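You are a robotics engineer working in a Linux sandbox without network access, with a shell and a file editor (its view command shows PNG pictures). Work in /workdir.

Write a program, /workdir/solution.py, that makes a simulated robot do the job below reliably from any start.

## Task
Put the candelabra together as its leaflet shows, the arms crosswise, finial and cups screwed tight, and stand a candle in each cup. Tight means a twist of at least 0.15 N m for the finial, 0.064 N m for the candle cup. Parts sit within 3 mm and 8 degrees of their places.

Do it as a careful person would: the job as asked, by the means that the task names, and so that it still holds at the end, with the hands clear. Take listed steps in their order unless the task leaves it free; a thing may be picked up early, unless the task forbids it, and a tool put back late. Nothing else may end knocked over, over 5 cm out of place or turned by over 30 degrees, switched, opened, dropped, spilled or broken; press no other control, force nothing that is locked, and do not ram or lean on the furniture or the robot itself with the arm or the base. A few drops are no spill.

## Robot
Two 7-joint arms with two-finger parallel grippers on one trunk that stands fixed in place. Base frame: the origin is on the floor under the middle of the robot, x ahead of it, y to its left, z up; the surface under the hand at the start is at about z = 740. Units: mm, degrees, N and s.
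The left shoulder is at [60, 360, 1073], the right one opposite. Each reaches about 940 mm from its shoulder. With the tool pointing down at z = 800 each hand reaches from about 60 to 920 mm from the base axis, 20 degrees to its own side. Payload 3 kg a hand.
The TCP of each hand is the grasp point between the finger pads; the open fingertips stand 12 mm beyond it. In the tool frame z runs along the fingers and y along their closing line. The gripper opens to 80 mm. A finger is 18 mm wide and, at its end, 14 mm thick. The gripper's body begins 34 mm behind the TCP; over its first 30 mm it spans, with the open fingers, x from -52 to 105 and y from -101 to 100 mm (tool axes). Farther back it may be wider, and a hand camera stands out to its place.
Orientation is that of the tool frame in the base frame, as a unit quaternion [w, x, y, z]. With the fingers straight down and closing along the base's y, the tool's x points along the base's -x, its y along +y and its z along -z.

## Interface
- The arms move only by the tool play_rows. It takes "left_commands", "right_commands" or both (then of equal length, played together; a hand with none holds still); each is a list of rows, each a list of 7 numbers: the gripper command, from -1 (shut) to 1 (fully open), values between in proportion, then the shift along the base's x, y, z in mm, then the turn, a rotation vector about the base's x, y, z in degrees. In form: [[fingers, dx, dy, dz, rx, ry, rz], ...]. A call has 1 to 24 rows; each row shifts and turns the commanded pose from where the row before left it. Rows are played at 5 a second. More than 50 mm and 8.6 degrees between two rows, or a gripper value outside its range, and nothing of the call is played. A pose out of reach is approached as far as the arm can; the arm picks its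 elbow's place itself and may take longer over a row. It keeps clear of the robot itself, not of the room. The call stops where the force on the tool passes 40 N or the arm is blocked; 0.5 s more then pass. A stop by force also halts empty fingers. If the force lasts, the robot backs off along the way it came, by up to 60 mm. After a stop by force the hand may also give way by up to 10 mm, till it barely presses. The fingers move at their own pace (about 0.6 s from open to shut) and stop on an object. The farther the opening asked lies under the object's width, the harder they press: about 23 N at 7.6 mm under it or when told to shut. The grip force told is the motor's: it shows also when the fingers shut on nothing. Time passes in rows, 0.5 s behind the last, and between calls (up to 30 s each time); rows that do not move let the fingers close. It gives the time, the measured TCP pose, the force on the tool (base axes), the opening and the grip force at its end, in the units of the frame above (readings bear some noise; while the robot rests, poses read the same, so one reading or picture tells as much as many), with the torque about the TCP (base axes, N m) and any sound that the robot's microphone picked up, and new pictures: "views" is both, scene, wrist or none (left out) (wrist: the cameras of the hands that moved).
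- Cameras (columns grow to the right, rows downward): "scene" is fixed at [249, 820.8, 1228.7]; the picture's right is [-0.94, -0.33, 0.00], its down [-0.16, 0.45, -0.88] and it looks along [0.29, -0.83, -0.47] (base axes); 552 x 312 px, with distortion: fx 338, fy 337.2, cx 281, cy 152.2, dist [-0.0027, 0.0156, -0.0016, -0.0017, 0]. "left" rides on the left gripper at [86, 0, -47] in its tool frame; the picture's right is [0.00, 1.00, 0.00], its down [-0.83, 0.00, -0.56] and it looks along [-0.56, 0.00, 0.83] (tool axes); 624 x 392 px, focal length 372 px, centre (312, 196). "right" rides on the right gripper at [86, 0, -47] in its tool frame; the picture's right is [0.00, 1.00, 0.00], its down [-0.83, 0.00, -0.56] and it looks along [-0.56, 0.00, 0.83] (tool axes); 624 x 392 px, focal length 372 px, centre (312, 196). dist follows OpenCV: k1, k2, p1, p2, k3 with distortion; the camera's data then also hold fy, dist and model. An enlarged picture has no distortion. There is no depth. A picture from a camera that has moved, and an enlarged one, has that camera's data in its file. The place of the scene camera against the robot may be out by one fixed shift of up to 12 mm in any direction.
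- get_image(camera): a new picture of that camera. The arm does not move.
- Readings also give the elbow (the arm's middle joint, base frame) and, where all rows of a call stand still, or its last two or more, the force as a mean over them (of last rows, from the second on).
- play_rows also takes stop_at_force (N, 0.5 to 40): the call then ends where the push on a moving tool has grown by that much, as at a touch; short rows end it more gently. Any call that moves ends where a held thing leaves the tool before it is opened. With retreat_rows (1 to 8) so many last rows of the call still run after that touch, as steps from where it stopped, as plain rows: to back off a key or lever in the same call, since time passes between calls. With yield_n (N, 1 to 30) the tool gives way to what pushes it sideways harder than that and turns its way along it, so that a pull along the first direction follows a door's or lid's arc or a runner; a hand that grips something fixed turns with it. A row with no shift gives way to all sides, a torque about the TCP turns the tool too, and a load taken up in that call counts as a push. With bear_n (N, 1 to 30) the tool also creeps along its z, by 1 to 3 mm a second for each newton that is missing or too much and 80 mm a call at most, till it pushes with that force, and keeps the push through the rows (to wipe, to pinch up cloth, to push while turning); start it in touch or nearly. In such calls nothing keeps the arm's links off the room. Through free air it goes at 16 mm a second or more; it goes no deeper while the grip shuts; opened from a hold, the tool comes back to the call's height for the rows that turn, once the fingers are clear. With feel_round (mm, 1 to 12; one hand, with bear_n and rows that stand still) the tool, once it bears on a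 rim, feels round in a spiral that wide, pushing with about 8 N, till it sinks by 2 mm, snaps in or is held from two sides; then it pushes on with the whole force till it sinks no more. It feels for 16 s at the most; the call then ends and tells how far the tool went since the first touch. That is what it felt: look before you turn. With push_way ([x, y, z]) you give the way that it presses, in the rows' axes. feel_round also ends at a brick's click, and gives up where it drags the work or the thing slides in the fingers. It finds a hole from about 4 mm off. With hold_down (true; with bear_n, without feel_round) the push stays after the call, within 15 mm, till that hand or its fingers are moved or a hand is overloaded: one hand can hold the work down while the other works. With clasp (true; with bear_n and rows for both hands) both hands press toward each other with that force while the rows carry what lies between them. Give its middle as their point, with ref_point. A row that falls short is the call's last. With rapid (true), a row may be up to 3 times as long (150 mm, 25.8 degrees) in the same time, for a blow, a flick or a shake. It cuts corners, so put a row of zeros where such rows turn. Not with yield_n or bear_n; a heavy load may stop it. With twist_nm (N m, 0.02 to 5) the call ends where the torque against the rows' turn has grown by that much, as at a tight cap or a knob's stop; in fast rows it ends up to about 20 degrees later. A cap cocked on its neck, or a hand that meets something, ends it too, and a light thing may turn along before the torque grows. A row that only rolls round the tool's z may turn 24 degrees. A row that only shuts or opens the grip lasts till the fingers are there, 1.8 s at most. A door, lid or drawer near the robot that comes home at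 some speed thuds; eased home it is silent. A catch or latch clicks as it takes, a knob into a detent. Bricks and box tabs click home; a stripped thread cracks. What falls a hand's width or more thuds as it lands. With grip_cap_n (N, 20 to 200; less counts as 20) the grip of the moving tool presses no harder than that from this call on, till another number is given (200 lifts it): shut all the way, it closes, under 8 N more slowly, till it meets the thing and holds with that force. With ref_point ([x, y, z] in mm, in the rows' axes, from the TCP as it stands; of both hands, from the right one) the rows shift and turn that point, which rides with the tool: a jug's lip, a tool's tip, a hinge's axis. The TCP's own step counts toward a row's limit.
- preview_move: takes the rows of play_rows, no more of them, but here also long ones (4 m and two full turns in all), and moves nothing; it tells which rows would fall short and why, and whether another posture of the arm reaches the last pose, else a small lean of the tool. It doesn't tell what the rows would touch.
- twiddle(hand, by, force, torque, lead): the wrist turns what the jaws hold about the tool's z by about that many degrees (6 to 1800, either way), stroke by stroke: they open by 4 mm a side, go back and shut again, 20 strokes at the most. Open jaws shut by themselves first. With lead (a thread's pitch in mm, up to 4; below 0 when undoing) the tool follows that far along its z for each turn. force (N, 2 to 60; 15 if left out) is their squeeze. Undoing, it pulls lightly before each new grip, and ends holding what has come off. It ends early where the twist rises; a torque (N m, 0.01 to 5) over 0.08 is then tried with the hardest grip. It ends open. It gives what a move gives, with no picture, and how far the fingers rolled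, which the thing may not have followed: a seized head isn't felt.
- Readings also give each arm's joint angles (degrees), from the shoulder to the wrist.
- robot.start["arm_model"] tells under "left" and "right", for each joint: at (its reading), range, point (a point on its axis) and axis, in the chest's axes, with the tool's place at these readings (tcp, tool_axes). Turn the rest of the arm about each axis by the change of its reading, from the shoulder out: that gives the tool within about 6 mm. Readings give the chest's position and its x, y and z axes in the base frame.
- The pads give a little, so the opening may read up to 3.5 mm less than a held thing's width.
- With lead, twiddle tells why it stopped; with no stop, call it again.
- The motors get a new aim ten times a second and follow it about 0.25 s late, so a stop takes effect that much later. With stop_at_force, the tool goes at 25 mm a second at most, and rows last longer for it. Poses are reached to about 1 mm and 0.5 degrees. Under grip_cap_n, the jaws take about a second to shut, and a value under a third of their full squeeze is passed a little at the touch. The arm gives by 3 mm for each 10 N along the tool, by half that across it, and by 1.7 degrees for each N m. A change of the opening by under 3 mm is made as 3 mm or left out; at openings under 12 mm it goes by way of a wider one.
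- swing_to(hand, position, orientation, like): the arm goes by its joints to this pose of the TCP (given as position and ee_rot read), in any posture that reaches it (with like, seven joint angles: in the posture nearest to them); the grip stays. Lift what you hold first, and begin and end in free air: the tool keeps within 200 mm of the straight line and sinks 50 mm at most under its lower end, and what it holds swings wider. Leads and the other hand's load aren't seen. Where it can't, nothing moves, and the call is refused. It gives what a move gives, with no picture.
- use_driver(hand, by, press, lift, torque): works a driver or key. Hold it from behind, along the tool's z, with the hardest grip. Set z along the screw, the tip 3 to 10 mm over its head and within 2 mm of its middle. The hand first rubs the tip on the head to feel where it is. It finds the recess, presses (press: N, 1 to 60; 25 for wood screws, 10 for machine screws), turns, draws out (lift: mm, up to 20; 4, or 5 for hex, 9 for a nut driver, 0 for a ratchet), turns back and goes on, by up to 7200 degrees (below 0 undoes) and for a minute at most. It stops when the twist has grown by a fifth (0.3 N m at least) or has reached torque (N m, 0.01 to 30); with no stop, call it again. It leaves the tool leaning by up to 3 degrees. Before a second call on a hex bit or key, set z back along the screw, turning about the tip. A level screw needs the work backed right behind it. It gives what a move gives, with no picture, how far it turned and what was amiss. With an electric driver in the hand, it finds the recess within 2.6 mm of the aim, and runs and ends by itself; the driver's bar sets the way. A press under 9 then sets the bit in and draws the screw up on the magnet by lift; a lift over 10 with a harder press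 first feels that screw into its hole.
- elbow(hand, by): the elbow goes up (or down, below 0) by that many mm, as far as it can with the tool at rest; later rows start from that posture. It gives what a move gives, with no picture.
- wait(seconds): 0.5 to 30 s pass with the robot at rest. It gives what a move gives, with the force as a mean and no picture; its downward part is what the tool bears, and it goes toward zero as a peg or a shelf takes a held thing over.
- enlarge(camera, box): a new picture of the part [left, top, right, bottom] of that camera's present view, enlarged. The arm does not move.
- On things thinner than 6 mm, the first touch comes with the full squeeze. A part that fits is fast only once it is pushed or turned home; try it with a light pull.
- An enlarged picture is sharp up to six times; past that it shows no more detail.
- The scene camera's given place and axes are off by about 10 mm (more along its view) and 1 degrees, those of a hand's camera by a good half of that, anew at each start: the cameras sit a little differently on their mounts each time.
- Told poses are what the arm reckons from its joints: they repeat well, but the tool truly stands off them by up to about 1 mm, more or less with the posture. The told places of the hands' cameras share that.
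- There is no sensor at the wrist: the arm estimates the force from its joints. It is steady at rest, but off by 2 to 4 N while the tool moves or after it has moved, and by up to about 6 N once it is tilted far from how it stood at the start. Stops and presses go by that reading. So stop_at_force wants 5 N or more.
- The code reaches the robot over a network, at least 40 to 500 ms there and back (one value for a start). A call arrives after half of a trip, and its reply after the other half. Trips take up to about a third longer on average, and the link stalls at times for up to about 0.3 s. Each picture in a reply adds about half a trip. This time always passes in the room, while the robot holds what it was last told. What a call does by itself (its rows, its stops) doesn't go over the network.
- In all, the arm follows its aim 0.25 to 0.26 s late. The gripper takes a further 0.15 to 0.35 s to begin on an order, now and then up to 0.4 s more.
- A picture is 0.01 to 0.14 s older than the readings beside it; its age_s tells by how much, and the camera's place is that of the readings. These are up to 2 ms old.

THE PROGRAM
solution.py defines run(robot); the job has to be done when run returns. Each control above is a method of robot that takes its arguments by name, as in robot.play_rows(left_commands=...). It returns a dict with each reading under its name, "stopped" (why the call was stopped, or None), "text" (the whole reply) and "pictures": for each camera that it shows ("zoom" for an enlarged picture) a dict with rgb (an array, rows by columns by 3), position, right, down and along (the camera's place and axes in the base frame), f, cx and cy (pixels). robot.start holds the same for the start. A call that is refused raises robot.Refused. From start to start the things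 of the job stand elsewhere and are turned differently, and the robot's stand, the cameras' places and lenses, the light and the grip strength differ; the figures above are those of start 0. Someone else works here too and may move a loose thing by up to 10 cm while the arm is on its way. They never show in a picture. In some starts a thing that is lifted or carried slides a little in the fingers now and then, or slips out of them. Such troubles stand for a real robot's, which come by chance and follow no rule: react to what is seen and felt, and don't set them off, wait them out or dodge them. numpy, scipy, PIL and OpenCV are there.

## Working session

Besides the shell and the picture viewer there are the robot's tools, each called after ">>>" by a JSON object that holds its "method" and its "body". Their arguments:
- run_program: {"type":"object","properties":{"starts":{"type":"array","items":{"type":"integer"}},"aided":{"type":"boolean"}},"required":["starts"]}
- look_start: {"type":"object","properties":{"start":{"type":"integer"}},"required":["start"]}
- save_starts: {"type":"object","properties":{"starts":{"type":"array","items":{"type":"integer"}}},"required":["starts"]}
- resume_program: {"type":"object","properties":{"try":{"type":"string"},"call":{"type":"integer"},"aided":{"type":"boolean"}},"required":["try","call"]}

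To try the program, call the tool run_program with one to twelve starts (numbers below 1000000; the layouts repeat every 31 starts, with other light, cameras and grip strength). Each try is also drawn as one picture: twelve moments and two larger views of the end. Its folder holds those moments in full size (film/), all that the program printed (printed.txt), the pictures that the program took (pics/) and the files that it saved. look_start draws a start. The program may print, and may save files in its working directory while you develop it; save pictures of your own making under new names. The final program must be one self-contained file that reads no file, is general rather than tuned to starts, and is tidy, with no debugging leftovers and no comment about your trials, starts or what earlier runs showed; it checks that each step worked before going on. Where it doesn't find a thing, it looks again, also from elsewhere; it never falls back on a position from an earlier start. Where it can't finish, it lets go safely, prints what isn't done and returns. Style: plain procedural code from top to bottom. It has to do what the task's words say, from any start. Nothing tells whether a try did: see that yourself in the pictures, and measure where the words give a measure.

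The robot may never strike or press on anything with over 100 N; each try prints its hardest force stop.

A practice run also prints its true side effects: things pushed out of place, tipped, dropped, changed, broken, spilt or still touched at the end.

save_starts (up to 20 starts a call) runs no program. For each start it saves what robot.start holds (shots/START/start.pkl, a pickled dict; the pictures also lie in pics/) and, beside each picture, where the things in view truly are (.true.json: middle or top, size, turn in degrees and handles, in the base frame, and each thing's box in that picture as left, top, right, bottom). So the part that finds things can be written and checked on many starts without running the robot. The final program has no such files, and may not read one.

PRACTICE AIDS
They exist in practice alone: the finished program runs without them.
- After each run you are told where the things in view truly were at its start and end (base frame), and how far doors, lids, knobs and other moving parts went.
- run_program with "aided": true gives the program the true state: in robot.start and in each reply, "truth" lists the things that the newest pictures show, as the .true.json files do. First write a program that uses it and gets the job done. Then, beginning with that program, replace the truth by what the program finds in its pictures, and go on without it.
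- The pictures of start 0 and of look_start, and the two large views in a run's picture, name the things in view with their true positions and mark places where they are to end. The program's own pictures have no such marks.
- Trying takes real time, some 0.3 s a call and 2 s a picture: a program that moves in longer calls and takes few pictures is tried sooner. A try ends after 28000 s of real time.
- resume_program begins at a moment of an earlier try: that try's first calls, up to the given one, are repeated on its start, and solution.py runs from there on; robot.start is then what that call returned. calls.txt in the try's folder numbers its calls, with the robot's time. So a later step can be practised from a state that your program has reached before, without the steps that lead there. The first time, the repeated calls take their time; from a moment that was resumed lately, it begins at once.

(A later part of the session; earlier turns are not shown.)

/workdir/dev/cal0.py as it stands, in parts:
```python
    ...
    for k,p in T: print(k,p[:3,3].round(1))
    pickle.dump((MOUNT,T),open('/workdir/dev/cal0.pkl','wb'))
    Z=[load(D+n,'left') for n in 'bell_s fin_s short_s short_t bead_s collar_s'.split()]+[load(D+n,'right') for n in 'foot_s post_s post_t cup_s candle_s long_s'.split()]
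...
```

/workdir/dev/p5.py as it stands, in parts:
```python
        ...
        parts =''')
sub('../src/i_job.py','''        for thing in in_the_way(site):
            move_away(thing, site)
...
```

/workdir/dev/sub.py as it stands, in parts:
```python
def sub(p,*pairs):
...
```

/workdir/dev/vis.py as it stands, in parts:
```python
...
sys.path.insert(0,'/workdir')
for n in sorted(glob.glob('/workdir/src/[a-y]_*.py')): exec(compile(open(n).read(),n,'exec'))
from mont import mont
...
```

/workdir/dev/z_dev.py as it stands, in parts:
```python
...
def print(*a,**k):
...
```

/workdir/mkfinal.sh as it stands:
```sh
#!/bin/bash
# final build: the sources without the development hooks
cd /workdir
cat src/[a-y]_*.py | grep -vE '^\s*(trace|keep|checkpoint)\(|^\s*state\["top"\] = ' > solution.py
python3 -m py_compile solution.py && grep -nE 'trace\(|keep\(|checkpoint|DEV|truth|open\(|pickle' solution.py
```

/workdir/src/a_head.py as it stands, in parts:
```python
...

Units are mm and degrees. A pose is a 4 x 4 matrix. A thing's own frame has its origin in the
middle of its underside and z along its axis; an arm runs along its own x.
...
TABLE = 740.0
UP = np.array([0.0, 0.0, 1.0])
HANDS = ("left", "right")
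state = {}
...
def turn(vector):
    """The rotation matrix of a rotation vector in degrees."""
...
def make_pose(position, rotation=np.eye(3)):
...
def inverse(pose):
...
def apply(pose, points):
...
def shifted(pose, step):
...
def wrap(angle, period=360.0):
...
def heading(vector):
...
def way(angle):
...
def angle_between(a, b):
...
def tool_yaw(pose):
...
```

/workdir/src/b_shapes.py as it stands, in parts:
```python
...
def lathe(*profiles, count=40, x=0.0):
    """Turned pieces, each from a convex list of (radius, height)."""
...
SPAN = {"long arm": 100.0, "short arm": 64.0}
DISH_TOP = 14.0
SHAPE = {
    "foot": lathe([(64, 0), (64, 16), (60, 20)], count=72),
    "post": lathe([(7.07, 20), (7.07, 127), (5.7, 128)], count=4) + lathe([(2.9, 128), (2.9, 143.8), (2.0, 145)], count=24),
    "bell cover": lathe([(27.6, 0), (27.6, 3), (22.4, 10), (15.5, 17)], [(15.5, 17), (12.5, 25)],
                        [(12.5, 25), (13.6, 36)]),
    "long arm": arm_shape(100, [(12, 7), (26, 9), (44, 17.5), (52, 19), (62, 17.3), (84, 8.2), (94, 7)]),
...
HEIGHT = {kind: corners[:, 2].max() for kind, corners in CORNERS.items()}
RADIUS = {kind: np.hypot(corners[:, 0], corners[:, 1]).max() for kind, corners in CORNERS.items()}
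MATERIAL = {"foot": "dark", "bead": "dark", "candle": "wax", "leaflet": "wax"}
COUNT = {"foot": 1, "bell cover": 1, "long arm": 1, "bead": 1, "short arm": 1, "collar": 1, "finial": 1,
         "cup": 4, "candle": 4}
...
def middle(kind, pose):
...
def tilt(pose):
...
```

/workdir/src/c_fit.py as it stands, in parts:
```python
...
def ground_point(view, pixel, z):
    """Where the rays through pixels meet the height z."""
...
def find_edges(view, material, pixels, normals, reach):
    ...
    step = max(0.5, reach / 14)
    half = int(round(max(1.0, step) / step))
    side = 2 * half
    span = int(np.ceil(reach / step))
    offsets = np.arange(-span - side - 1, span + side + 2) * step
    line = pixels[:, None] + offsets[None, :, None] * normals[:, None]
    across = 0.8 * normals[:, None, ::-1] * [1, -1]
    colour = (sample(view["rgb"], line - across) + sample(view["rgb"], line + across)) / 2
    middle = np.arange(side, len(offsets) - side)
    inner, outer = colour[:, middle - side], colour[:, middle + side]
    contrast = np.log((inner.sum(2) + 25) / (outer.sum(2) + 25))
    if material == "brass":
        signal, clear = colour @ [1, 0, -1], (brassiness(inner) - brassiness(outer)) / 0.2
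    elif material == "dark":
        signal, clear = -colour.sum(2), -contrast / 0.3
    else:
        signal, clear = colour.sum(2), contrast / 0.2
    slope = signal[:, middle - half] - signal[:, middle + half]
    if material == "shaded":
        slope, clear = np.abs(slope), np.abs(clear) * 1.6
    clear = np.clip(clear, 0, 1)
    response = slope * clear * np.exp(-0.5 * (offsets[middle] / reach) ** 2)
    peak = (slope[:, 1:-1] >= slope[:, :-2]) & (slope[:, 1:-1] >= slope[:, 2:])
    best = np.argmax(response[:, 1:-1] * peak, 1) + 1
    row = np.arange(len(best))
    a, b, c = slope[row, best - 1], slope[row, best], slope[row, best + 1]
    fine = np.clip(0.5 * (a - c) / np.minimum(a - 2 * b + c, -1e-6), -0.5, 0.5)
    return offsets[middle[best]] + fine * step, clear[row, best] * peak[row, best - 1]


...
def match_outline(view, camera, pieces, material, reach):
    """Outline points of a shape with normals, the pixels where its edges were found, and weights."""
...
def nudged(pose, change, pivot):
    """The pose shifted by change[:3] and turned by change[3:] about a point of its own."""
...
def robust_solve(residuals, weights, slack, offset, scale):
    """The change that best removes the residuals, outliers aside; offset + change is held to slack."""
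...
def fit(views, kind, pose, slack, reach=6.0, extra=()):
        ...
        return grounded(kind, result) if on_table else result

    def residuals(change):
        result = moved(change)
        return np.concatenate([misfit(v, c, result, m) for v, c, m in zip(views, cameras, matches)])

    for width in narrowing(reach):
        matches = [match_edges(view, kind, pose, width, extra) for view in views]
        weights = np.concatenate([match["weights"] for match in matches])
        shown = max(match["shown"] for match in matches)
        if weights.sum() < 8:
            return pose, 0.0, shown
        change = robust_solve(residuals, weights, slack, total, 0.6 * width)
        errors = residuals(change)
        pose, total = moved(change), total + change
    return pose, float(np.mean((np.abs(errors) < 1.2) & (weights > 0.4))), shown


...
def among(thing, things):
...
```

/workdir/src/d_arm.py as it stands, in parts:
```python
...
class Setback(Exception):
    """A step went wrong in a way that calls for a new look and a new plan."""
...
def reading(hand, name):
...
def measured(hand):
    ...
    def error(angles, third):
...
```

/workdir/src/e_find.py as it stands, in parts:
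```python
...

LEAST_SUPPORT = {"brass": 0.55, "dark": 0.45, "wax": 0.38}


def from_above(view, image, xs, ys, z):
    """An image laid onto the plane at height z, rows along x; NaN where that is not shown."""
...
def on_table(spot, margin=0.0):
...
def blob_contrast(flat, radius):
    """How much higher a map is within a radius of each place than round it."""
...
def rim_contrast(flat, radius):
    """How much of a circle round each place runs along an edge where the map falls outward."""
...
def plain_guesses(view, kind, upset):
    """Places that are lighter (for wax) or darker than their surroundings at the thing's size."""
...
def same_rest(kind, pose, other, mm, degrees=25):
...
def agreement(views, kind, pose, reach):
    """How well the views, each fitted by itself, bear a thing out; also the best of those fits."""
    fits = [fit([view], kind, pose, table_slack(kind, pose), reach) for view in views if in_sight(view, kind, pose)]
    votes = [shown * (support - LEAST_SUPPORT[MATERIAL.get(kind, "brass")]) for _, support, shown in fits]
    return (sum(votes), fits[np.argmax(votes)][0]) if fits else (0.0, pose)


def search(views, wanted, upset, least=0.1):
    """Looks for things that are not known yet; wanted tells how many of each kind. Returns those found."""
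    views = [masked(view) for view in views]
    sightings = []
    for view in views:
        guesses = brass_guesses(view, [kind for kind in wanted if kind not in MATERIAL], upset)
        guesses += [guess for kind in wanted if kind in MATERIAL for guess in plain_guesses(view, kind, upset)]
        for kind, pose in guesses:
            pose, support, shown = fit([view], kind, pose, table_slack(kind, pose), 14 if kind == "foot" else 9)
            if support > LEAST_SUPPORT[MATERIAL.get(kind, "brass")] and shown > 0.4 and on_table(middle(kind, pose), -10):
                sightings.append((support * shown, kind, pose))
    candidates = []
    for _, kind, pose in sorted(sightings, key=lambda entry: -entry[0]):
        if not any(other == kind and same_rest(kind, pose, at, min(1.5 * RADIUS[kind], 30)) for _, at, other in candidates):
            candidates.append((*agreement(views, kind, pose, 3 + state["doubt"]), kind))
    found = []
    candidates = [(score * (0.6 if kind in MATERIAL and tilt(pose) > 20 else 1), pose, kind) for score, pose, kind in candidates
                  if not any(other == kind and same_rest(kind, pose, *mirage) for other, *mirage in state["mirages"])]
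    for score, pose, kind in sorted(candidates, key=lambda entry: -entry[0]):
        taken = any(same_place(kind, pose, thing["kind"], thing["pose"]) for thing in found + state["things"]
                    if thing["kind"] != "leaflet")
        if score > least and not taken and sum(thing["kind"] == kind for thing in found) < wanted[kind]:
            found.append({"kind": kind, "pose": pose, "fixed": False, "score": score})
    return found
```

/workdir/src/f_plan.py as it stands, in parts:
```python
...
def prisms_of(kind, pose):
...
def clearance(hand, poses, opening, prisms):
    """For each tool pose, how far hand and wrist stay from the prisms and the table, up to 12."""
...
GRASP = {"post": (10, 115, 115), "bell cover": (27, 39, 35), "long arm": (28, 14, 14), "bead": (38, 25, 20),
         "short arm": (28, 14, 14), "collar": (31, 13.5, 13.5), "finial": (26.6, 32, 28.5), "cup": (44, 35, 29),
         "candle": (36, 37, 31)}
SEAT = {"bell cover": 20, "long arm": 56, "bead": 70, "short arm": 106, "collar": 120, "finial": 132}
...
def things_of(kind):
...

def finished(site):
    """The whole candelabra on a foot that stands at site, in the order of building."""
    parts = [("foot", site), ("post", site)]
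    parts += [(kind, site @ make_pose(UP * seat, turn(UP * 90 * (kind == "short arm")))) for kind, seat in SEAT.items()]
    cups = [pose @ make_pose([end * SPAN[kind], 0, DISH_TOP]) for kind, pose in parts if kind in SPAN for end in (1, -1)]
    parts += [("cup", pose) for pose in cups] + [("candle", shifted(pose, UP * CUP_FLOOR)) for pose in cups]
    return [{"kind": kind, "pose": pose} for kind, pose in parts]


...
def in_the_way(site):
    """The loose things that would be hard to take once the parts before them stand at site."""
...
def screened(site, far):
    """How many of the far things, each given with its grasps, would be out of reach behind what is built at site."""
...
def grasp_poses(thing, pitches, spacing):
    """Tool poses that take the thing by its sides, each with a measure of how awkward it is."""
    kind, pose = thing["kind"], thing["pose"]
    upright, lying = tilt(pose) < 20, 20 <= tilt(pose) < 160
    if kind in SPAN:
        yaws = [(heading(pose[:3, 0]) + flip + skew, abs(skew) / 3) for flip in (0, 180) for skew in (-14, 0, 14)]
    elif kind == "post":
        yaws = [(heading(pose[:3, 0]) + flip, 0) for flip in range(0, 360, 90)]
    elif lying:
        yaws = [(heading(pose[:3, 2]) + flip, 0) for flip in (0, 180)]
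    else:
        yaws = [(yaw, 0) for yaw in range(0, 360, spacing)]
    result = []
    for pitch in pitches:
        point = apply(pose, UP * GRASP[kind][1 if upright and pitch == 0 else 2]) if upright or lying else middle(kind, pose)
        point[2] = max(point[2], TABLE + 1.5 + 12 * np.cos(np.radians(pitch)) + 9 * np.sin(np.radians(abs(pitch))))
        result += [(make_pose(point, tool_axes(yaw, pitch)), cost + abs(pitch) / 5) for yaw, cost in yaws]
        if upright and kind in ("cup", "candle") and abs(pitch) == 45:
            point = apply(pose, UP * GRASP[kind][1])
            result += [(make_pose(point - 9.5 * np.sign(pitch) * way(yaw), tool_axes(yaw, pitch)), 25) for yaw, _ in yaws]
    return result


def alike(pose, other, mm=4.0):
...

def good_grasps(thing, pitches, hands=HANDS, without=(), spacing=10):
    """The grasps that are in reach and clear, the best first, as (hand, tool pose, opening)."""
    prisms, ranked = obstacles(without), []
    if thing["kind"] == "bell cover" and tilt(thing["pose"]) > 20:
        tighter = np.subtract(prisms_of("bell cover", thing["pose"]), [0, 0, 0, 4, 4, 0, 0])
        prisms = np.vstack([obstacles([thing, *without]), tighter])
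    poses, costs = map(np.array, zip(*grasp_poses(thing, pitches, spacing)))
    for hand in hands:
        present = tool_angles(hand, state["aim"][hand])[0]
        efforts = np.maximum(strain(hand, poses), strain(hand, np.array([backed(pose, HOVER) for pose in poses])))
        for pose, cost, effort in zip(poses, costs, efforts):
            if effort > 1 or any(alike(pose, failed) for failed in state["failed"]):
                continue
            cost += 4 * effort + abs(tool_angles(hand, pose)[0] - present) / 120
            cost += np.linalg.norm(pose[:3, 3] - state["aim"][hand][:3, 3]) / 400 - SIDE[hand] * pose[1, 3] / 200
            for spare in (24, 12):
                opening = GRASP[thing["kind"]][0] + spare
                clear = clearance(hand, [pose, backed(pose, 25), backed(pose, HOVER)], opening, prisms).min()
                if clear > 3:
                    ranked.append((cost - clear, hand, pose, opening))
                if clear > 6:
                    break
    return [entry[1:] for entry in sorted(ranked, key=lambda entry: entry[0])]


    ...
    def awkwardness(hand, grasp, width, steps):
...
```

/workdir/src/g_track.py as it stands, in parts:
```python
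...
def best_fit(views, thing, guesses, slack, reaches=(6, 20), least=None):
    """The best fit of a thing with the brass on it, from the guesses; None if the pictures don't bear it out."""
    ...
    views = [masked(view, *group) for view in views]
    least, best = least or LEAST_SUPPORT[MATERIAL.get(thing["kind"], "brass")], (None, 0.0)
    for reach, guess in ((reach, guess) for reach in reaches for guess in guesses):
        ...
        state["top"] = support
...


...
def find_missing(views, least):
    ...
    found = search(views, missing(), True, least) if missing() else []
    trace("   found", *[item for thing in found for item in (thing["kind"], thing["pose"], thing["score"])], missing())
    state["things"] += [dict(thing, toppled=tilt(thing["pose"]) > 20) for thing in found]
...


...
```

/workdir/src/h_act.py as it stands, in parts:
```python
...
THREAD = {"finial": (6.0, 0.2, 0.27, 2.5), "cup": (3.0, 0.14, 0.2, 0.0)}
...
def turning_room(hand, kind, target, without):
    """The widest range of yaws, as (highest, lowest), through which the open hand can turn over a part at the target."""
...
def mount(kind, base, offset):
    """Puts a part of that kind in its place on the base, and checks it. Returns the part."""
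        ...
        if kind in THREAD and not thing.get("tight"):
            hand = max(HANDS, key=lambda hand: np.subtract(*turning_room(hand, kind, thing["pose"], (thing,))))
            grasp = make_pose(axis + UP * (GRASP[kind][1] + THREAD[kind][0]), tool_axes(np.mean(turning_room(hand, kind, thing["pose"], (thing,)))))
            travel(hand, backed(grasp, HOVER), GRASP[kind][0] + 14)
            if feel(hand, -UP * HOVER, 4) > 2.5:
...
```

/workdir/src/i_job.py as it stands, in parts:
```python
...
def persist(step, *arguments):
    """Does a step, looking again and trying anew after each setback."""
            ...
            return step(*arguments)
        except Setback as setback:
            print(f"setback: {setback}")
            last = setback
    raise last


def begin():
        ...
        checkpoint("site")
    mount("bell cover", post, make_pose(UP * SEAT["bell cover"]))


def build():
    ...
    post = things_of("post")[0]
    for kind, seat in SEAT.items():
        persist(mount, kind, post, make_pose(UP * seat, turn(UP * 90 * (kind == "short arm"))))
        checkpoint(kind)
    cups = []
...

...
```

View /workdir/v.png

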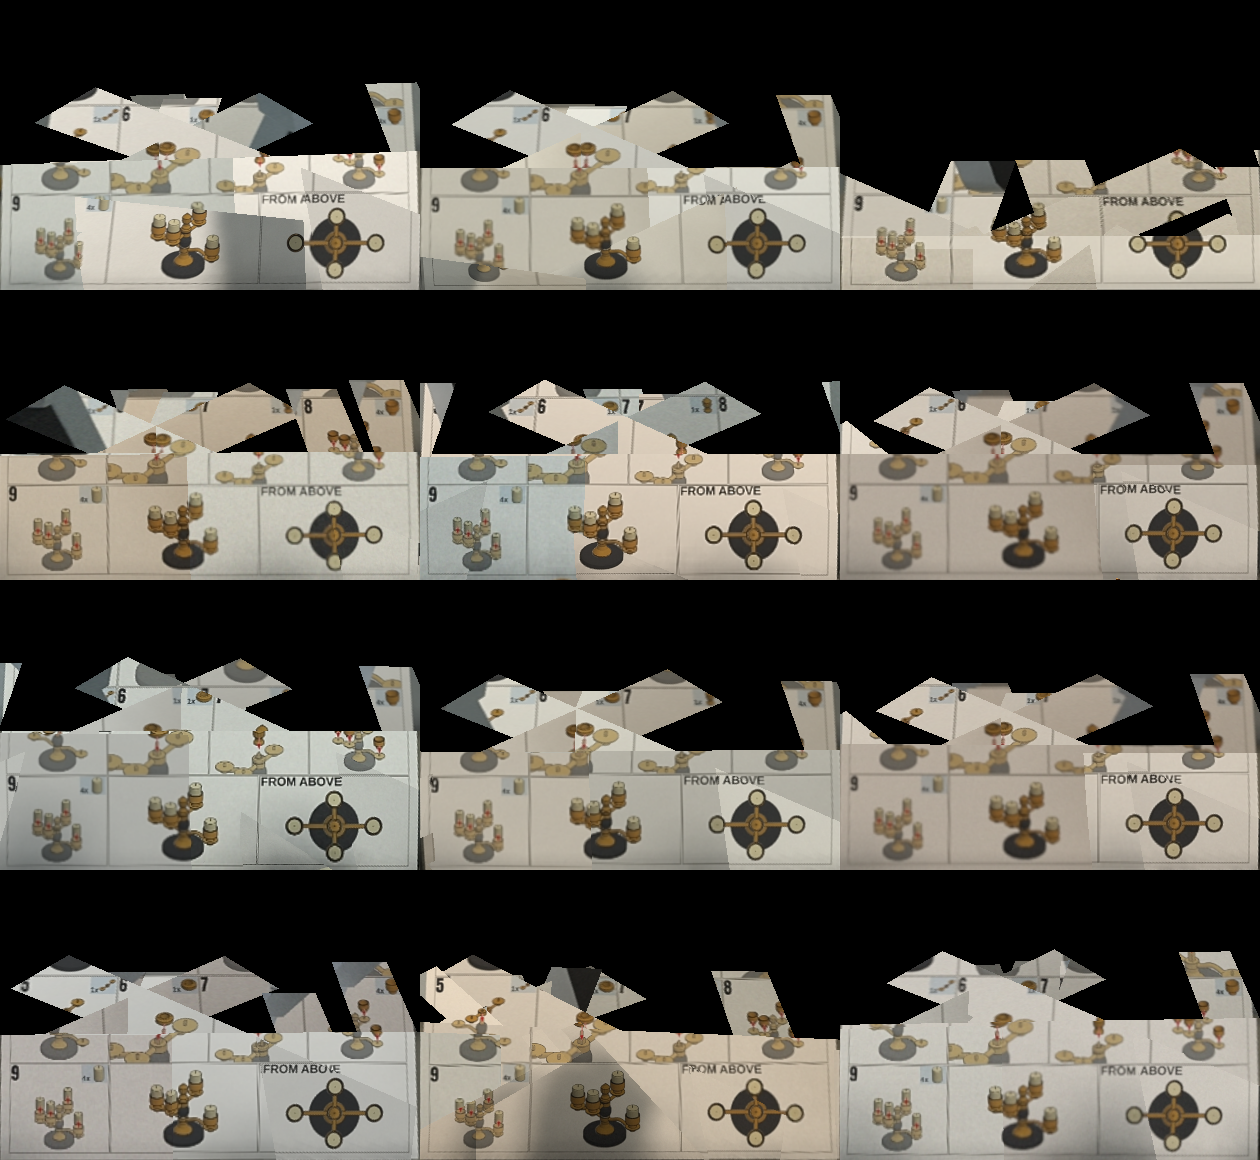

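```bash
cd /workdir; for f in src/*.py; do awk -v f=$f 'length>120 && $1!~/^(trace|keep)\(/ {print f":"NR":"$0}' $f; done
```

```text
src/b_shapes.py:35:    "post": lathe([(7.07, 20), (7.07, 127), (5.7, 128)], count=4) + lathe([(2.9, 128), (2.9, 143.8), (2.0, 145)], count=24),
src/c_fit.py:130:    match = match_outline(view, camera, [*SHAPE[kind], *extra], "shaded" if shaded else MATERIAL.get(kind, "brass"), reach)
src/c_fit.py:244:        return mounts, [nudged(t["pose"], step, np.zeros(3)) if step.any() else t["pose"] for t, step in zip(things, change[2:])]
src/c_fit.py:253:        change = robust_solve(residuals, np.concatenate([match["weights"] for match in matches]), slack, total, 0.6 * width)
src/d_arm.py:138:            if np.linalg.norm(error((joints + goal) / 2, 0)[:6]) < 5 and np.all((lowest + 4 < goal) & (goal < highest - 4)):
src/d_arm.py:143:            reply = note(state["robot"].swing_to(hand=hand, position=pose[:3, 3].tolist(), orientation=[w, x, y, z], like=goal.tolist()))
src/d_arm.py:211:    return {"hand": hand, "rgb": rgb * state["gain"][hand], "tool": measured(hand), "opening": reading(hand, "grip_width"),
src/e_find.py:47:    return table["front"] + margin < spot[0] < 1050 - margin and table["right"] + margin < spot[1] < table["left"] - margin
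src/e_find.py:61:    labels, _ = ndimage.label(ndimage.binary_fill_holes(cv2.morphologyEx(brass.astype(np.uint8), cv2.MORPH_CLOSE, np.ones((3, 3)))) & shown)
src/e_find.py:81:                    pose = shifted(pose, [*centre - ground_point(view, np.argwhere(cover)[:, ::-1], TABLE + 14)[:, :2].mean(0), 0])
src/e_find.py:92:    inner, outer = (cv2.GaussianBlur(flat, (0, 0), share * radius) / (weight + 1e-4) for share, weight in zip((0.55, 1.2), weights))
src/e_find.py:103:    return -sum(cv2.filter2D(slope, -1, offset / distance * band / band.sum()) for slope, offset in zip(slopes, offsets))
src/e_find.py:113:    contrast = rim_contrast(flat, round(RADIUS[kind] / step)) if kind == "foot" else blob_contrast(flat, RADIUS[kind] / step)
src/e_find.py:114:    peaks = np.argwhere((contrast > 0.05) & (contrast == ndimage.maximum_filter(contrast, int(1.6 * RADIUS[kind] / step))))
src/e_find.py:115:    spots = [(xs[i], ys[j]) for i, j in sorted(peaks, key=lambda peak: -contrast[tuple(peak)]) if on_table((xs[i], ys[j]))]
src/e_find.py:126:    return np.linalg.norm(middle(kind, pose) - middle(kind, other)) < mm and angle_between(pose[:3, 2], other[:3, 2]) <= degrees
src/e_find.py:145:            if support > LEAST_SUPPORT[MATERIAL.get(kind, "brass")] and shown > 0.4 and on_table(middle(kind, pose), -10):
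src/e_find.py:149:        if not any(other == kind and same_rest(kind, pose, at, min(1.5 * RADIUS[kind], 30)) for _, at, other in candidates):
src/e_find.py:152:    candidates = [(score * (0.6 if kind in MATERIAL and tilt(pose) > 20 else 1), pose, kind) for score, pose, kind in candidates
src/f_plan.py:113:        heights.append(pose[2, 3] + max(lifts.max(initial=-np.inf), np.max(TABLE + HEIGHT["candle"] + margin + radii - points[:, 2])))
src/f_plan.py:233:    cups = [pose @ make_pose([end * SPAN[kind], 0, DISH_TOP]) for kind, pose in parts if kind in SPAN for end in (1, -1)]
src/f_plan.py:278:    leaflet = np.array([row for thing in things_of("leaflet") for row in prisms_of("leaflet", thing["pose"])]).reshape(-1, 7)
src/f_plan.py:286:            choices.append((1.5 * (site is not here) + len(in_the_way(site)) + 4 * screened(site, far) + distance / 400, site))
src/f_plan.py:304:        point = apply(pose, UP * GRASP[kind][1 if upright and pitch == 0 else 2]) if upright or lying else middle(kind, pose)
src/f_plan.py:309:            result += [(make_pose(point - 9.5 * np.sign(pitch) * way(yaw), tool_axes(yaw, pitch)), 25) for yaw, _ in yaws]
src/f_plan.py:365:    least = np.clip(clearance(hand, [grasp], opening, prisms[:0])[0] - 0.5, 2.5, 7) if np.allclose(rotation, np.eye(3), atol=0.02) else 7
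src/f_plan.py:376:            nexts = np.array([make_pose([*spot[:2], TABLE + 17], tool_axes(heading(axes[:, 2]) + 180, 30)) for spot in spots])
src/f_plan.py:382:        cost = 4 * effort - room / 3 + np.linalg.norm((spots - start)[:, :2], axis=1) / 60 + abs(wrap(yaw)) / 90 + 20 * (spots[:, 0] > 720)
src/f_plan.py:420:    for axes in (tool_axes(yaw, pitch) for pitch in (0, 45, -30, -45, -60) for yaw in range(0, 360, 15) if tilt(pose) > 20):
src/f_plan.py:440:              if not any(alike(grasp, failed) for failed in state["failed"]) and awkwardness(hand, grasp, width, [0]) < np.inf]
src/g_track.py:39:    extra = [apply(inverse(thing["pose"]) @ rider["pose"], piece) for rider in group[1:] for piece in SHAPE[rider["kind"]]]
src/g_track.py:86:    slid = [fit(views, seen["kind"], shifted(start, -UP * drop), [along, 0.15, 5, 0, 0, spin], 6)[:2] for drop in range(0, 21, 5)]
src/g_track.py:113:    counts = {kind: count - sum(not thing.get("doubtful") for thing in things_of(kind)) for kind, count in COUNT.items()}
src/g_track.py:129:        fits = [fit(bare, kind, pose, table_slack(kind, pose), 14) for view in bare for kind, pose in plain_guesses(view, "foot", False)]
src/g_track.py:140:SURVEY = [(440, 420, 0, -15), (620, 340, 0, 0), (640, 90, 0, 0), (620, 220, -90, 0), (440, 90, 0, -12), (450, 300, -90, 0)]
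src/g_track.py:196:        if seen and not among(thing, state["held"].values()) and agreement(seen, thing["kind"], thing["pose"], 4)[0] < -0.1:
src/h_act.py:150:    """The widest range of yaws, as (highest, lowest), through which the open hand can turn over a part at the target."""
src/h_act.py:331:    thing = next((part for part in things_of(kind) if part.get("on") is base and np.allclose(part["place"], offset)), None)
src/h_act.py:347:            grasp = make_pose(axis + UP * (GRASP[kind][1] + THREAD[kind][0]), tool_axes(np.mean(turning_room(hand, kind, thing["pose"], (thing,)))))
```

```bash
cd /workdir; cp -r src src_old5; python3 - <<'E'
import sys;sys.path.insert(0,'/workdir/dev')
from sub import *
S='/workdir/src/'
sub(S+'a_head.py','''Units are mm and degrees.''','''The hand cameras survey the table, and the parts' shapes are fitted to the edges in their pictures.
The foot is stood where both hands reach it. Each part is then taken after a close look, lowered onto
its place by touch, screwed tight if it has a thread, and checked. After a setback (a part that has
slipped, was moved or does not go on) the robot looks again and plans anew.

Units are mm and degrees.''')
sub(S+'b_shapes.py','''    "post": lathe([(7.07, 20), (7.07, 127), (5.7, 128)], count=4) + lathe([(2.9, 128), (2.9, 143.8), (2.0, 145)], count=24),
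''','''    "post": (lathe([(7.07, 20), (7.07, 127), (5.7, 128)], count=4)
             + lathe([(2.9, 128), (2.9, 143.8), (2.0, 145)], count=24)),
''')
sub(S+'c_fit.py','''    match = match_outline(view, camera, [*SHAPE[kind], *extra], "shaded" if shaded else MATERIAL.get(kind, "brass"), reach)
''','''    material = "shaded" if shaded else MATERIAL.get(kind, "brass")
    match = match_outline(view, camera, [*SHAPE[kind], *extra], material, reach)
''','''        return mounts, [nudged(t["pose"], step, np.zeros(3)) if step.any() else t["pose"] for t, step in zip(things, change[2:])]
''','''        return mounts, [nudged(thing["pose"], step, np.zeros(3)) if step.any() else thing["pose"]
                        for thing, step in zip(things, change[2:])]
''','''        change = robust_solve(residuals, np.concatenate([match["weights"] for match in matches]), slack, total, 0.6 * width)
''','''        weights = np.concatenate([match["weights"] for match in matches])
        change = robust_solve(residuals, weights, slack, total, 0.6 * width)
''','''    middle = np.arange(side, len(offsets) - side)
    inner, outer = colour[:, middle - side], colour[:, middle + side]
''','''    at = np.arange(side, len(offsets) - side)
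    inner, outer = colour[:, at - side], colour[:, at + side]
''','signal[:, middle - half] - signal[:, middle + half]','signal[:, at - half] - signal[:, at + half]','offsets[middle] / reach','offsets[at] / reach','offsets[middle[best]]','offsets[at[best]]')
sub(S+'d_arm.py','''            if np.linalg.norm(error((joints + goal) / 2, 0)[:6]) < 5 and np.all((lowest + 4 < goal) & (goal < highest - 4)):
''','''            stray = np.linalg.norm(error((joints + goal) / 2, 0)[:6])
            if stray < 5 and np.all((lowest + 4 < goal) & (goal < highest - 4)):
''','''position=pose[:3, 3].tolist(), orientation=[w, x, y, z], like=goal.tolist()))
''','''position=pose[:3, 3].tolist(), orientation=[w, x, y, z],
                                                 like=goal.tolist()))
''','''    return {"hand": hand, "rgb": rgb * state["gain"][hand], "tool": measured(hand), "opening": reading(hand, "grip_width"),
            "f": picture["f"], "centre": np.array([picture["cx"], picture["cy"]]) - 0.5}
''','''    return {"hand": hand, "tool": measured(hand), "opening": reading(hand, "grip_width"), "f": picture["f"],
            "rgb": rgb * state["gain"][hand], "centre": np.array([picture["cx"], picture["cy"]]) - 0.5}
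''')
sub(S+'e_find.py','''    return table["front"] + margin < spot[0] < 1050 - margin and table["right"] + margin < spot[1] < table["left"] - margin
''','''    return min(spot[0] - table["front"], 1050 - spot[0], spot[1] - table["right"], table["left"] - spot[1]) > margin
''','''    labels, _ = ndimage.label(ndimage.binary_fill_holes(cv2.morphologyEx(brass.astype(np.uint8), cv2.MORPH_CLOSE, np.ones((3, 3)))) & shown)
''','''    brass = ndimage.binary_fill_holes(cv2.morphologyEx(brass.astype(np.uint8), cv2.MORPH_CLOSE, np.ones((3, 3))))
    labels, _ = ndimage.label(brass & shown)
''','''                    pose = shifted(pose, [*centre - ground_point(view, np.argwhere(cover)[:, ::-1], TABLE + 14)[:, :2].mean(0), 0])
''','''                    drawn = ground_point(view, np.argwhere(cover)[:, ::-1], TABLE + 14)[:, :2]
                    pose = shifted(pose, [*centre - drawn.mean(0), 0])
''','''    inner, outer = (cv2.GaussianBlur(flat, (0, 0), share * radius) / (weight + 1e-4) for share, weight in zip((0.55, 1.2), weights))
''','''    inner, outer = (cv2.GaussianBlur(flat, (0, 0), share * radius) / (weight + 1e-4)
                    for share, weight in zip((0.55, 1.2), weights))
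''','''    return -sum(cv2.filter2D(slope, -1, offset / distance * band / band.sum()) for slope, offset in zip(slopes, offsets))
''','''    return -sum(cv2.filter2D(slope, -1, kernel) for slope, kernel in zip(slopes, offsets / distance * band / band.sum()))
'''.replace('    return -sum(cv2.filter2D(slope, -1, kernel) for slope, kernel in zip(slopes, offsets / distance * band / band.sum()))\n','    kernels = offsets / distance * band / band.sum()\n    return -sum(cv2.filter2D(slope, -1, kernel) for slope, kernel in zip(slopes, kernels))\n'),
'''    contrast = rim_contrast(flat, round(RADIUS[kind] / step)) if kind == "foot" else blob_contrast(flat, RADIUS[kind] / step)
    peaks = np.argwhere((contrast > 0.05) & (contrast == ndimage.maximum_filter(contrast, int(1.6 * RADIUS[kind] / step))))
    spots = [(xs[i], ys[j]) for i, j in sorted(peaks, key=lambda peak: -contrast[tuple(peak)]) if on_table((xs[i], ys[j]))]
''','''    radius = RADIUS[kind] / step
    contrast = rim_contrast(flat, round(radius)) if kind == "foot" else blob_contrast(flat, radius)
    peaks = np.argwhere((contrast > 0.05) & (contrast == ndimage.maximum_filter(contrast, int(1.6 * radius))))
    peaks = sorted(peaks, key=lambda peak: -contrast[tuple(peak)])
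    spots = [(xs[i], ys[j]) for i, j in peaks if on_table((xs[i], ys[j]))]
''','''    return np.linalg.norm(middle(kind, pose) - middle(kind, other)) < mm and angle_between(pose[:3, 2], other[:3, 2]) <= degrees
''','''    apart = np.linalg.norm(middle(kind, pose) - middle(kind, other))
    return apart < mm and angle_between(pose[:3, 2], other[:3, 2]) <= degrees
''','''            if support > LEAST_SUPPORT[MATERIAL.get(kind, "brass")] and shown > 0.4''','''            if support > least_support(kind) and shown > 0.4''',
'''(support - LEAST_SUPPORT[MATERIAL.get(kind, "brass")])''','''(support - least_support(kind))''',
'''LEAST_SUPPORT = {"brass": 0.55, "dark": 0.45, "wax": 0.38}


''','''def least_support(kind):
    """The share of a thing's outline that has to lie on edges for it to be believed."""
    return {"brass": 0.55, "dark": 0.45, "wax": 0.38}[MATERIAL.get(kind, "brass")]


''','''        if not any(other == kind and same_rest(kind, pose, at, min(1.5 * RADIUS[kind], 30)) for _, at, other in candidates):
''','''        mm = min(1.5 * RADIUS[kind], 30)
        if not any(other == kind and same_rest(kind, pose, at, mm) for _, at, other in candidates):
''','''    candidates = [(score * (0.6 if kind in MATERIAL and tilt(pose) > 20 else 1), pose, kind) for score, pose, kind in candidates
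''','''    candidates = [(score * (0.6 if kind in MATERIAL and tilt(pose) > 20 else 1), pose, kind)
                  for score, pose, kind in candidates
''',''', "fixed": False, "score": score})''',''', "fixed": False})''')
sub(S+'f_plan.py','''        heights.append(pose[2, 3] + max(lifts.max(initial=-np.inf), np.max(TABLE + HEIGHT["candle"] + margin + radii - points[:, 2])))
''','''        over_strays = np.max(TABLE + HEIGHT["candle"] + margin + radii - points[:, 2])
        heights.append(pose[2, 3] + lifts.max(initial=over_strays))
''','''    cups = [pose @ make_pose([end * SPAN[kind], 0, DISH_TOP]) for kind, pose in parts if kind in SPAN for end in (1, -1)]
''','''    cups = [pose @ cup_place(kind, end) for kind, pose in parts if kind in SPAN for end in (1, -1)]
''','''    parts += [(kind, site @ make_pose(UP * seat, turn(UP * 90 * (kind == "short arm")))) for kind, seat in SEAT.items()]
''','''    parts += [(kind, site @ post_place(kind)) for kind in SEAT]
''','''def finished(site):
''','''def post_place(kind):
    """A part's pose on the post; the short arm lies across the long one."""
    return make_pose(UP * SEAT[kind], turn(UP * 90 * (kind == "short arm")))


def cup_place(arm, end):
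    return make_pose([end * SPAN[arm], 0, DISH_TOP])


def finished(site):
''','''    leaflet = np.array([row for thing in things_of("leaflet") for row in prisms_of("leaflet", thing["pose"])]).reshape(-1, 7)
''','''    leaflet = np.reshape([prisms_of("leaflet", thing["pose"]) for thing in things_of("leaflet")], (-1, 7))
''','''            choices.append((1.5 * (site is not here) + len(in_the_way(site)) + 4 * screened(site, far) + distance / 400, site))
''','''            moves = 1.5 * (site is not here) + len(in_the_way(site)) + 4 * screened(site, far)
            choices.append((moves + distance / 400, site))
''','''        point = apply(pose, UP * GRASP[kind][1 if upright and pitch == 0 else 2]) if upright or lying else middle(kind, pose)
''','''        height = GRASP[kind][1 if upright and pitch == 0 else 2] if upright or lying else HEIGHT[kind] / 2
        point = apply(pose, UP * height)
''','''            point = apply(pose, UP * GRASP[kind][1])
            result += [(make_pose(point - 9.5 * np.sign(pitch) * way(yaw), tool_axes(yaw, pitch)), 25) for yaw, _ in yaws]
''','''            point, short = apply(pose, UP * GRASP[kind][1]), 9.5 * np.sign(pitch)
            result += [(make_pose(point - short * way(yaw), tool_axes(yaw, pitch)), 25) for yaw, _ in yaws]
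''','''    least = np.clip(clearance(hand, [grasp], opening, prisms[:0])[0] - 0.5, 2.5, 7) if np.allclose(rotation, np.eye(3), atol=0.02) else 7
''','''    over_table = clearance(hand, [grasp], opening, prisms[:0])[0]
    least = np.clip(over_table - 0.5, 2.5, 7) if np.allclose(rotation, np.eye(3), atol=0.02) else 7
''','''            nexts = np.array([make_pose([*spot[:2], TABLE + 17], tool_axes(heading(axes[:, 2]) + 180, 30)) for spot in spots])
        else:
            upright = tool_axes(tool_yaw(tools[0]))
            nexts = np.array([make_pose([*spot[:2], TABLE + GRASP[kind][1]], upright) for spot in spots])
''','''            height, next_axes = 17, tool_axes(heading(axes[:, 2]) + 180, 30)
        else:
            height, next_axes = GRASP[kind][1], tool_axes(tool_yaw(tools[0]))
        nexts = np.array([make_pose([*spot[:2], TABLE + height], next_axes) for spot in spots])
''','''        cost = 4 * effort - room / 3 + np.linalg.norm((spots - start)[:, :2], axis=1) / 60 + abs(wrap(yaw)) / 90 + 20 * (spots[:, 0] > 720)
''','''        distance = np.linalg.norm((spots - start)[:, :2], axis=1)
        cost = 4 * effort - room / 3 + distance / 60 + abs(wrap(yaw)) / 90 + 20 * (spots[:, 0] > 720)
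''','''    for axes in (tool_axes(yaw, pitch) for pitch in (0, 45, -30, -45, -60) for yaw in range(0, 360, 15) if tilt(pose) > 20):
''','''    pitches = (0, 45, -30, -45, -60) if tilt(pose) > 20 else ()
    for axes in (tool_axes(yaw, pitch) for pitch in pitches for yaw in range(0, 360, 15)):
''','''              if not any(alike(grasp, failed) for failed in state["failed"]) and awkwardness(hand, grasp, width, [0]) < np.inf]
''','''              if not has_failed(grasp) and awkwardness(hand, grasp, width, [0]) < np.inf]
''','''if effort > 1 or any(alike(pose, failed) for failed in state["failed"]):''','''if effort > 1 or has_failed(pose):''',
'''def good_grasps(''','''def has_failed(grasp):
    return any(alike(grasp, failed) for failed in state["failed"])


def good_grasps(''')
sub(S+'g_track.py','''    extra = [apply(inverse(thing["pose"]) @ rider["pose"], piece) for rider in group[1:] for piece in SHAPE[rider["kind"]]]
''','''    extra = [apply(inverse(thing["pose"]) @ rider["pose"], piece)
             for rider in group[1:] for piece in SHAPE[rider["kind"]]]
''','''least or LEAST_SUPPORT[MATERIAL.get(thing["kind"], "brass")]''','''least or least_support(thing["kind"])''',
'''[along, 0.15, 5, 0, 0, spin], 6)[:2] for drop in range(0, 21, 5)]
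''','''[along, 0.15, 5, 0, 0, spin], 6)[:2]
            for drop in range(0, 21, 5)]
''','''    counts = {kind: count - sum(not thing.get("doubtful") for thing in things_of(kind)) for kind, count in COUNT.items()}
''','''    counts = {kind: COUNT[kind] - sum(not thing.get("doubtful") for thing in things_of(kind)) for kind in COUNT}
''','''14) for view in bare for kind, pose in plain_guesses(view, "foot", False)]
''','''14)
                for view in bare for kind, pose in plain_guesses(view, "foot", False)]
''','''SURVEY = [(440, 420, 0, -15), (620, 340, 0, 0), (640, 90, 0, 0), (620, 220, -90, 0), (440, 90, 0, -12), (450, 300, -90, 0)]
''','''# Where the left hand looks over the table from, as (x, y, yaw, pitch); the right hand mirrors it.
SURVEY = [(440, 420, 0, -15), (620, 340, 0, 0), (640, 90, 0, 0), (620, 220, -90, 0), (440, 90, 0, -12),
          (450, 300, -90, 0)]
''','''        if seen and not among(thing, state["held"].values()) and agreement(seen, thing["kind"], thing["pose"], 4)[0] < -0.1:
''','''        held = among(thing, state["held"].values())
        if seen and not held and agreement(seen, thing["kind"], thing["pose"], 4)[0] < -0.1:
''','''thing["pose"], thing["score"])]''','''thing["pose"])]''')
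sub(S+'h_act.py','''    """The widest range of yaws, as (highest, lowest), through which the open hand can turn over a part at the target."""
''','''    """The widest range of yaws, as (highest, lowest), through which the open hand can turn over a part."""
''','''    thing = next((part for part in things_of(kind) if part.get("on") is base and np.allclose(part["place"], offset)), None)
''','''    thing = next((part for part in things_of(kind)
                  if part.get("on") is base and np.allclose(part["place"], offset)), None)
''','''            hand = max(HANDS, key=lambda hand: np.subtract(*turning_room(hand, kind, thing["pose"], (thing,))))
            grasp = make_pose(axis + UP * (GRASP[kind][1] + THREAD[kind][0]), tool_axes(np.mean(turning_room(hand, kind, thing["pose"], (thing,)))))
''','''            rooms = {hand: turning_room(hand, kind, thing["pose"], (thing,)) for hand in HANDS}
            hand = max(HANDS, key=lambda hand: np.subtract(*rooms[hand]))
            grasp = make_pose(axis + UP * (GRASP[kind][1] + THREAD[kind][0]), tool_axes(np.mean(rooms[hand])))
''')
sub(S+'i_job.py','''    mount("bell cover", post, make_pose(UP * SEAT["bell cover"]))''','''    mount("bell cover", post, post_place("bell cover"))''',
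'''    for kind, seat in SEAT.items():
        persist(mount, kind, post, make_pose(UP * seat, turn(UP * 90 * (kind == "short arm"))))
''','''    for kind in SEAT:
        persist(mount, kind, post, post_place(kind))
''','''make_pose([end * SPAN[kind], 0, DISH_TOP])''','''cup_place(kind, end)''',
'''        except Setback as setback:
            print(f"setback: {setback}")
            last = setback
    raise last
''','''        except (Setback, state["robot"].Refused) as setback:
            print(f"setback: {setback}")
            last = str(setback)
    raise Setback(last)
''','''    except Setback as setback:
        print(f"the {hand} hand has stopped''','''    except (Setback, state["robot"].Refused) as setback:
        print(f"the {hand} hand has stopped''')
E
./mkfinal.sh; awk 'length>120' solution.py; grep -n "LEAST_SUPPORT" solution.py; cd dev; sed -i 's/, "score": score//' /dev/null; python3 t7.py 22 0; cd ..; tail -130 solution.py
```

```text
22 [490. -30.] 0 cup(-0>-0) post(-0>-0) | bead(30>30) tight short arm 7 fini(-0>-0)l[635. 203.]-6 fini(30>-60) w310 w115 w120 w125 w125 12
0 [ 490. -120.] 0 post(-0>-0) | drag long arm left 0 [-17.  30.   0.] long(15>15) coll(-45>-45) fini(-0>-0)l[614. 276.]76 fini(30>-60) w310 w105 w125 w125 w125 10
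                raise Setback(f"the hand met something on its way to the {kind}")
    if kind in THREAD and not thing.get("tight"):
        screw(hand, thing, axis)
    let_go(hand, GRASP[kind][0] + 12)
    if inspect(hand, thing) > 2.5:
        raise Setback(f"the {kind} sits too high")
    thing["done"] = True
    return thing


# ---------------------------------------------------------------- the job

def free_hand(hand):
    """Gets a hand out of wherever it is: it keeps hold of a loose part and lets go of anything else."""
    thing = state["held"].get(hand)
    loose = thing is not None and (thing["kind"] == "post" or not thing["fixed"])
    if loose and abs(reading(hand, "grip_width") - GRASP[thing["kind"]][0]) < 7:
        feel(hand, UP * 30, 5, 15)
        return
    if thing is not None:
        state["held"].pop(hand)
        lose(thing)
    if state["opening"][hand] == 0:
        set_fingers(hand, min(reading(hand, "grip_width") + 14, 80))
    if state["aim"][hand][2, 3] < (1000 if state["aim"][hand][2, 2] < -0.99 else TABLE + 50):
        feel(hand, -HOVER * state["aim"][hand][:3, 2], 5, 15)


def put_aside(hand):
    """Sets what the hand holds down on a free spot."""
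    thing = state["held"][hand]
    site = choose_site() if thing["kind"] == "post" else things_of("post")[0]["pose"]
    grasp, opening = state["aim"][hand], GRASP[thing["kind"]][0] + 20
    update(thing, grasp @ thing["grip"])
    if tilt(thing["pose"]) > 20 and thing["kind"] in TILTS and (righting(thing, grasp) @ grasp[:3, 2])[2] > -0.45:
        rotation = turn(unit(np.cross(thing["pose"][:3, 2], UP)) * (tilt(thing["pose"]) - 90))
    else:
        rotation = righting(thing, grasp)
    pose = set_down_pose(hand, thing, grasp, opening, rotation, site)
    if pose is None:
        raise Setback(f"there is no free spot for the {thing['kind']}")
    set_down(hand, thing, pose, opening)


def recover():
    """After a setback: frees the hands, looks where things are now, and sets down what is held."""
    busy = [hand for hand in HANDS if not parked(hand)]
    for hand in busy:
        free_hand(hand)
    if things_of("post"):
        look_near(busy[0] if busy else HANDS[0])
        for hand in list(state["held"]):
            put_aside(hand)
        look_everywhere()


def persist(step, *arguments):
    """Does a step, looking again and trying anew after each setback."""
    for attempt in range(10):
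        try:
            if attempt:
                recover()
            return step(*arguments)
        except (Setback, state["robot"].Refused) as setback:
            print(f"setback: {setback}")
            last = str(setback)
    raise Setback(last)


def begin():
    """Stands the foot where both hands can work on it, and puts the first part on."""
    post = things_of("post")[0]
    if len(riders(post)) == 1:
        site = choose_site()
        for _ in range(20):
            due = in_the_way(site) + [post] * int(np.linalg.norm(site[:2, 3] - post["pose"][:2, 3]) > 15)
            if not due:
                break
            if not shift(due[0], site):
                make_room(due[0], site)
        align_cameras()
    mount("bell cover", post, post_place("bell cover"))


def build():
    persist(begin)
    post = things_of("post")[0]
    for kind in SEAT:
        persist(mount, kind, post, post_place(kind))
    cups = []
    for kind in SPAN:
        for end in (1, -1):
            cups.append(persist(mount, "cup", things_of(kind)[0], cup_place(kind, end)))
    for cup in cups:
        persist(mount, "candle", cup, make_pose(UP * CUP_FLOOR))


def undone():
    """The parts that are not known to be in place."""
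    counts = {kind: count - sum(thing.get("done", False) for thing in things_of(kind)) for kind, count in COUNT.items()}
    return ", ".join(f"{count} x {kind}" for kind, count in counts.items() if count and kind != "foot")


def retire(hand):
    """Sets down what the hand still holds, and takes it clear of the table."""
    try:
        if not parked(hand):
            free_hand(hand)
        if hand in state["held"]:
            put_aside(hand)
        travel(hand, PARK[hand], 80)
    except (Setback, state["robot"].Refused) as setback:
        print(f"the {hand} hand has stopped: {setback}")


def run(robot):
    state.clear()
    state.update(robot=robot, reply=robot.start, model=robot.start["arm_model"], things=[], held={}, gain={}, doubt=9.0,
                 mount={}, failed=[], awkward=[], mirages=[], opening={hand: 80 for hand in HANDS})
    state["aim"] = {hand: measured(hand) for hand in HANDS}
    for hand in HANDS:
        make_view(hand, robot.start["pictures"][hand])
    try:
        persist(survey)
        build()
        print("the candelabra is complete")
    except Setback as setback:
        print(f"not finished, as {setback}; not in place: {undone()}")
    for hand in HANDS if things_of("post") else ():
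        retire(hand)sed: couldn't edit /dev/null: not a regular file
```

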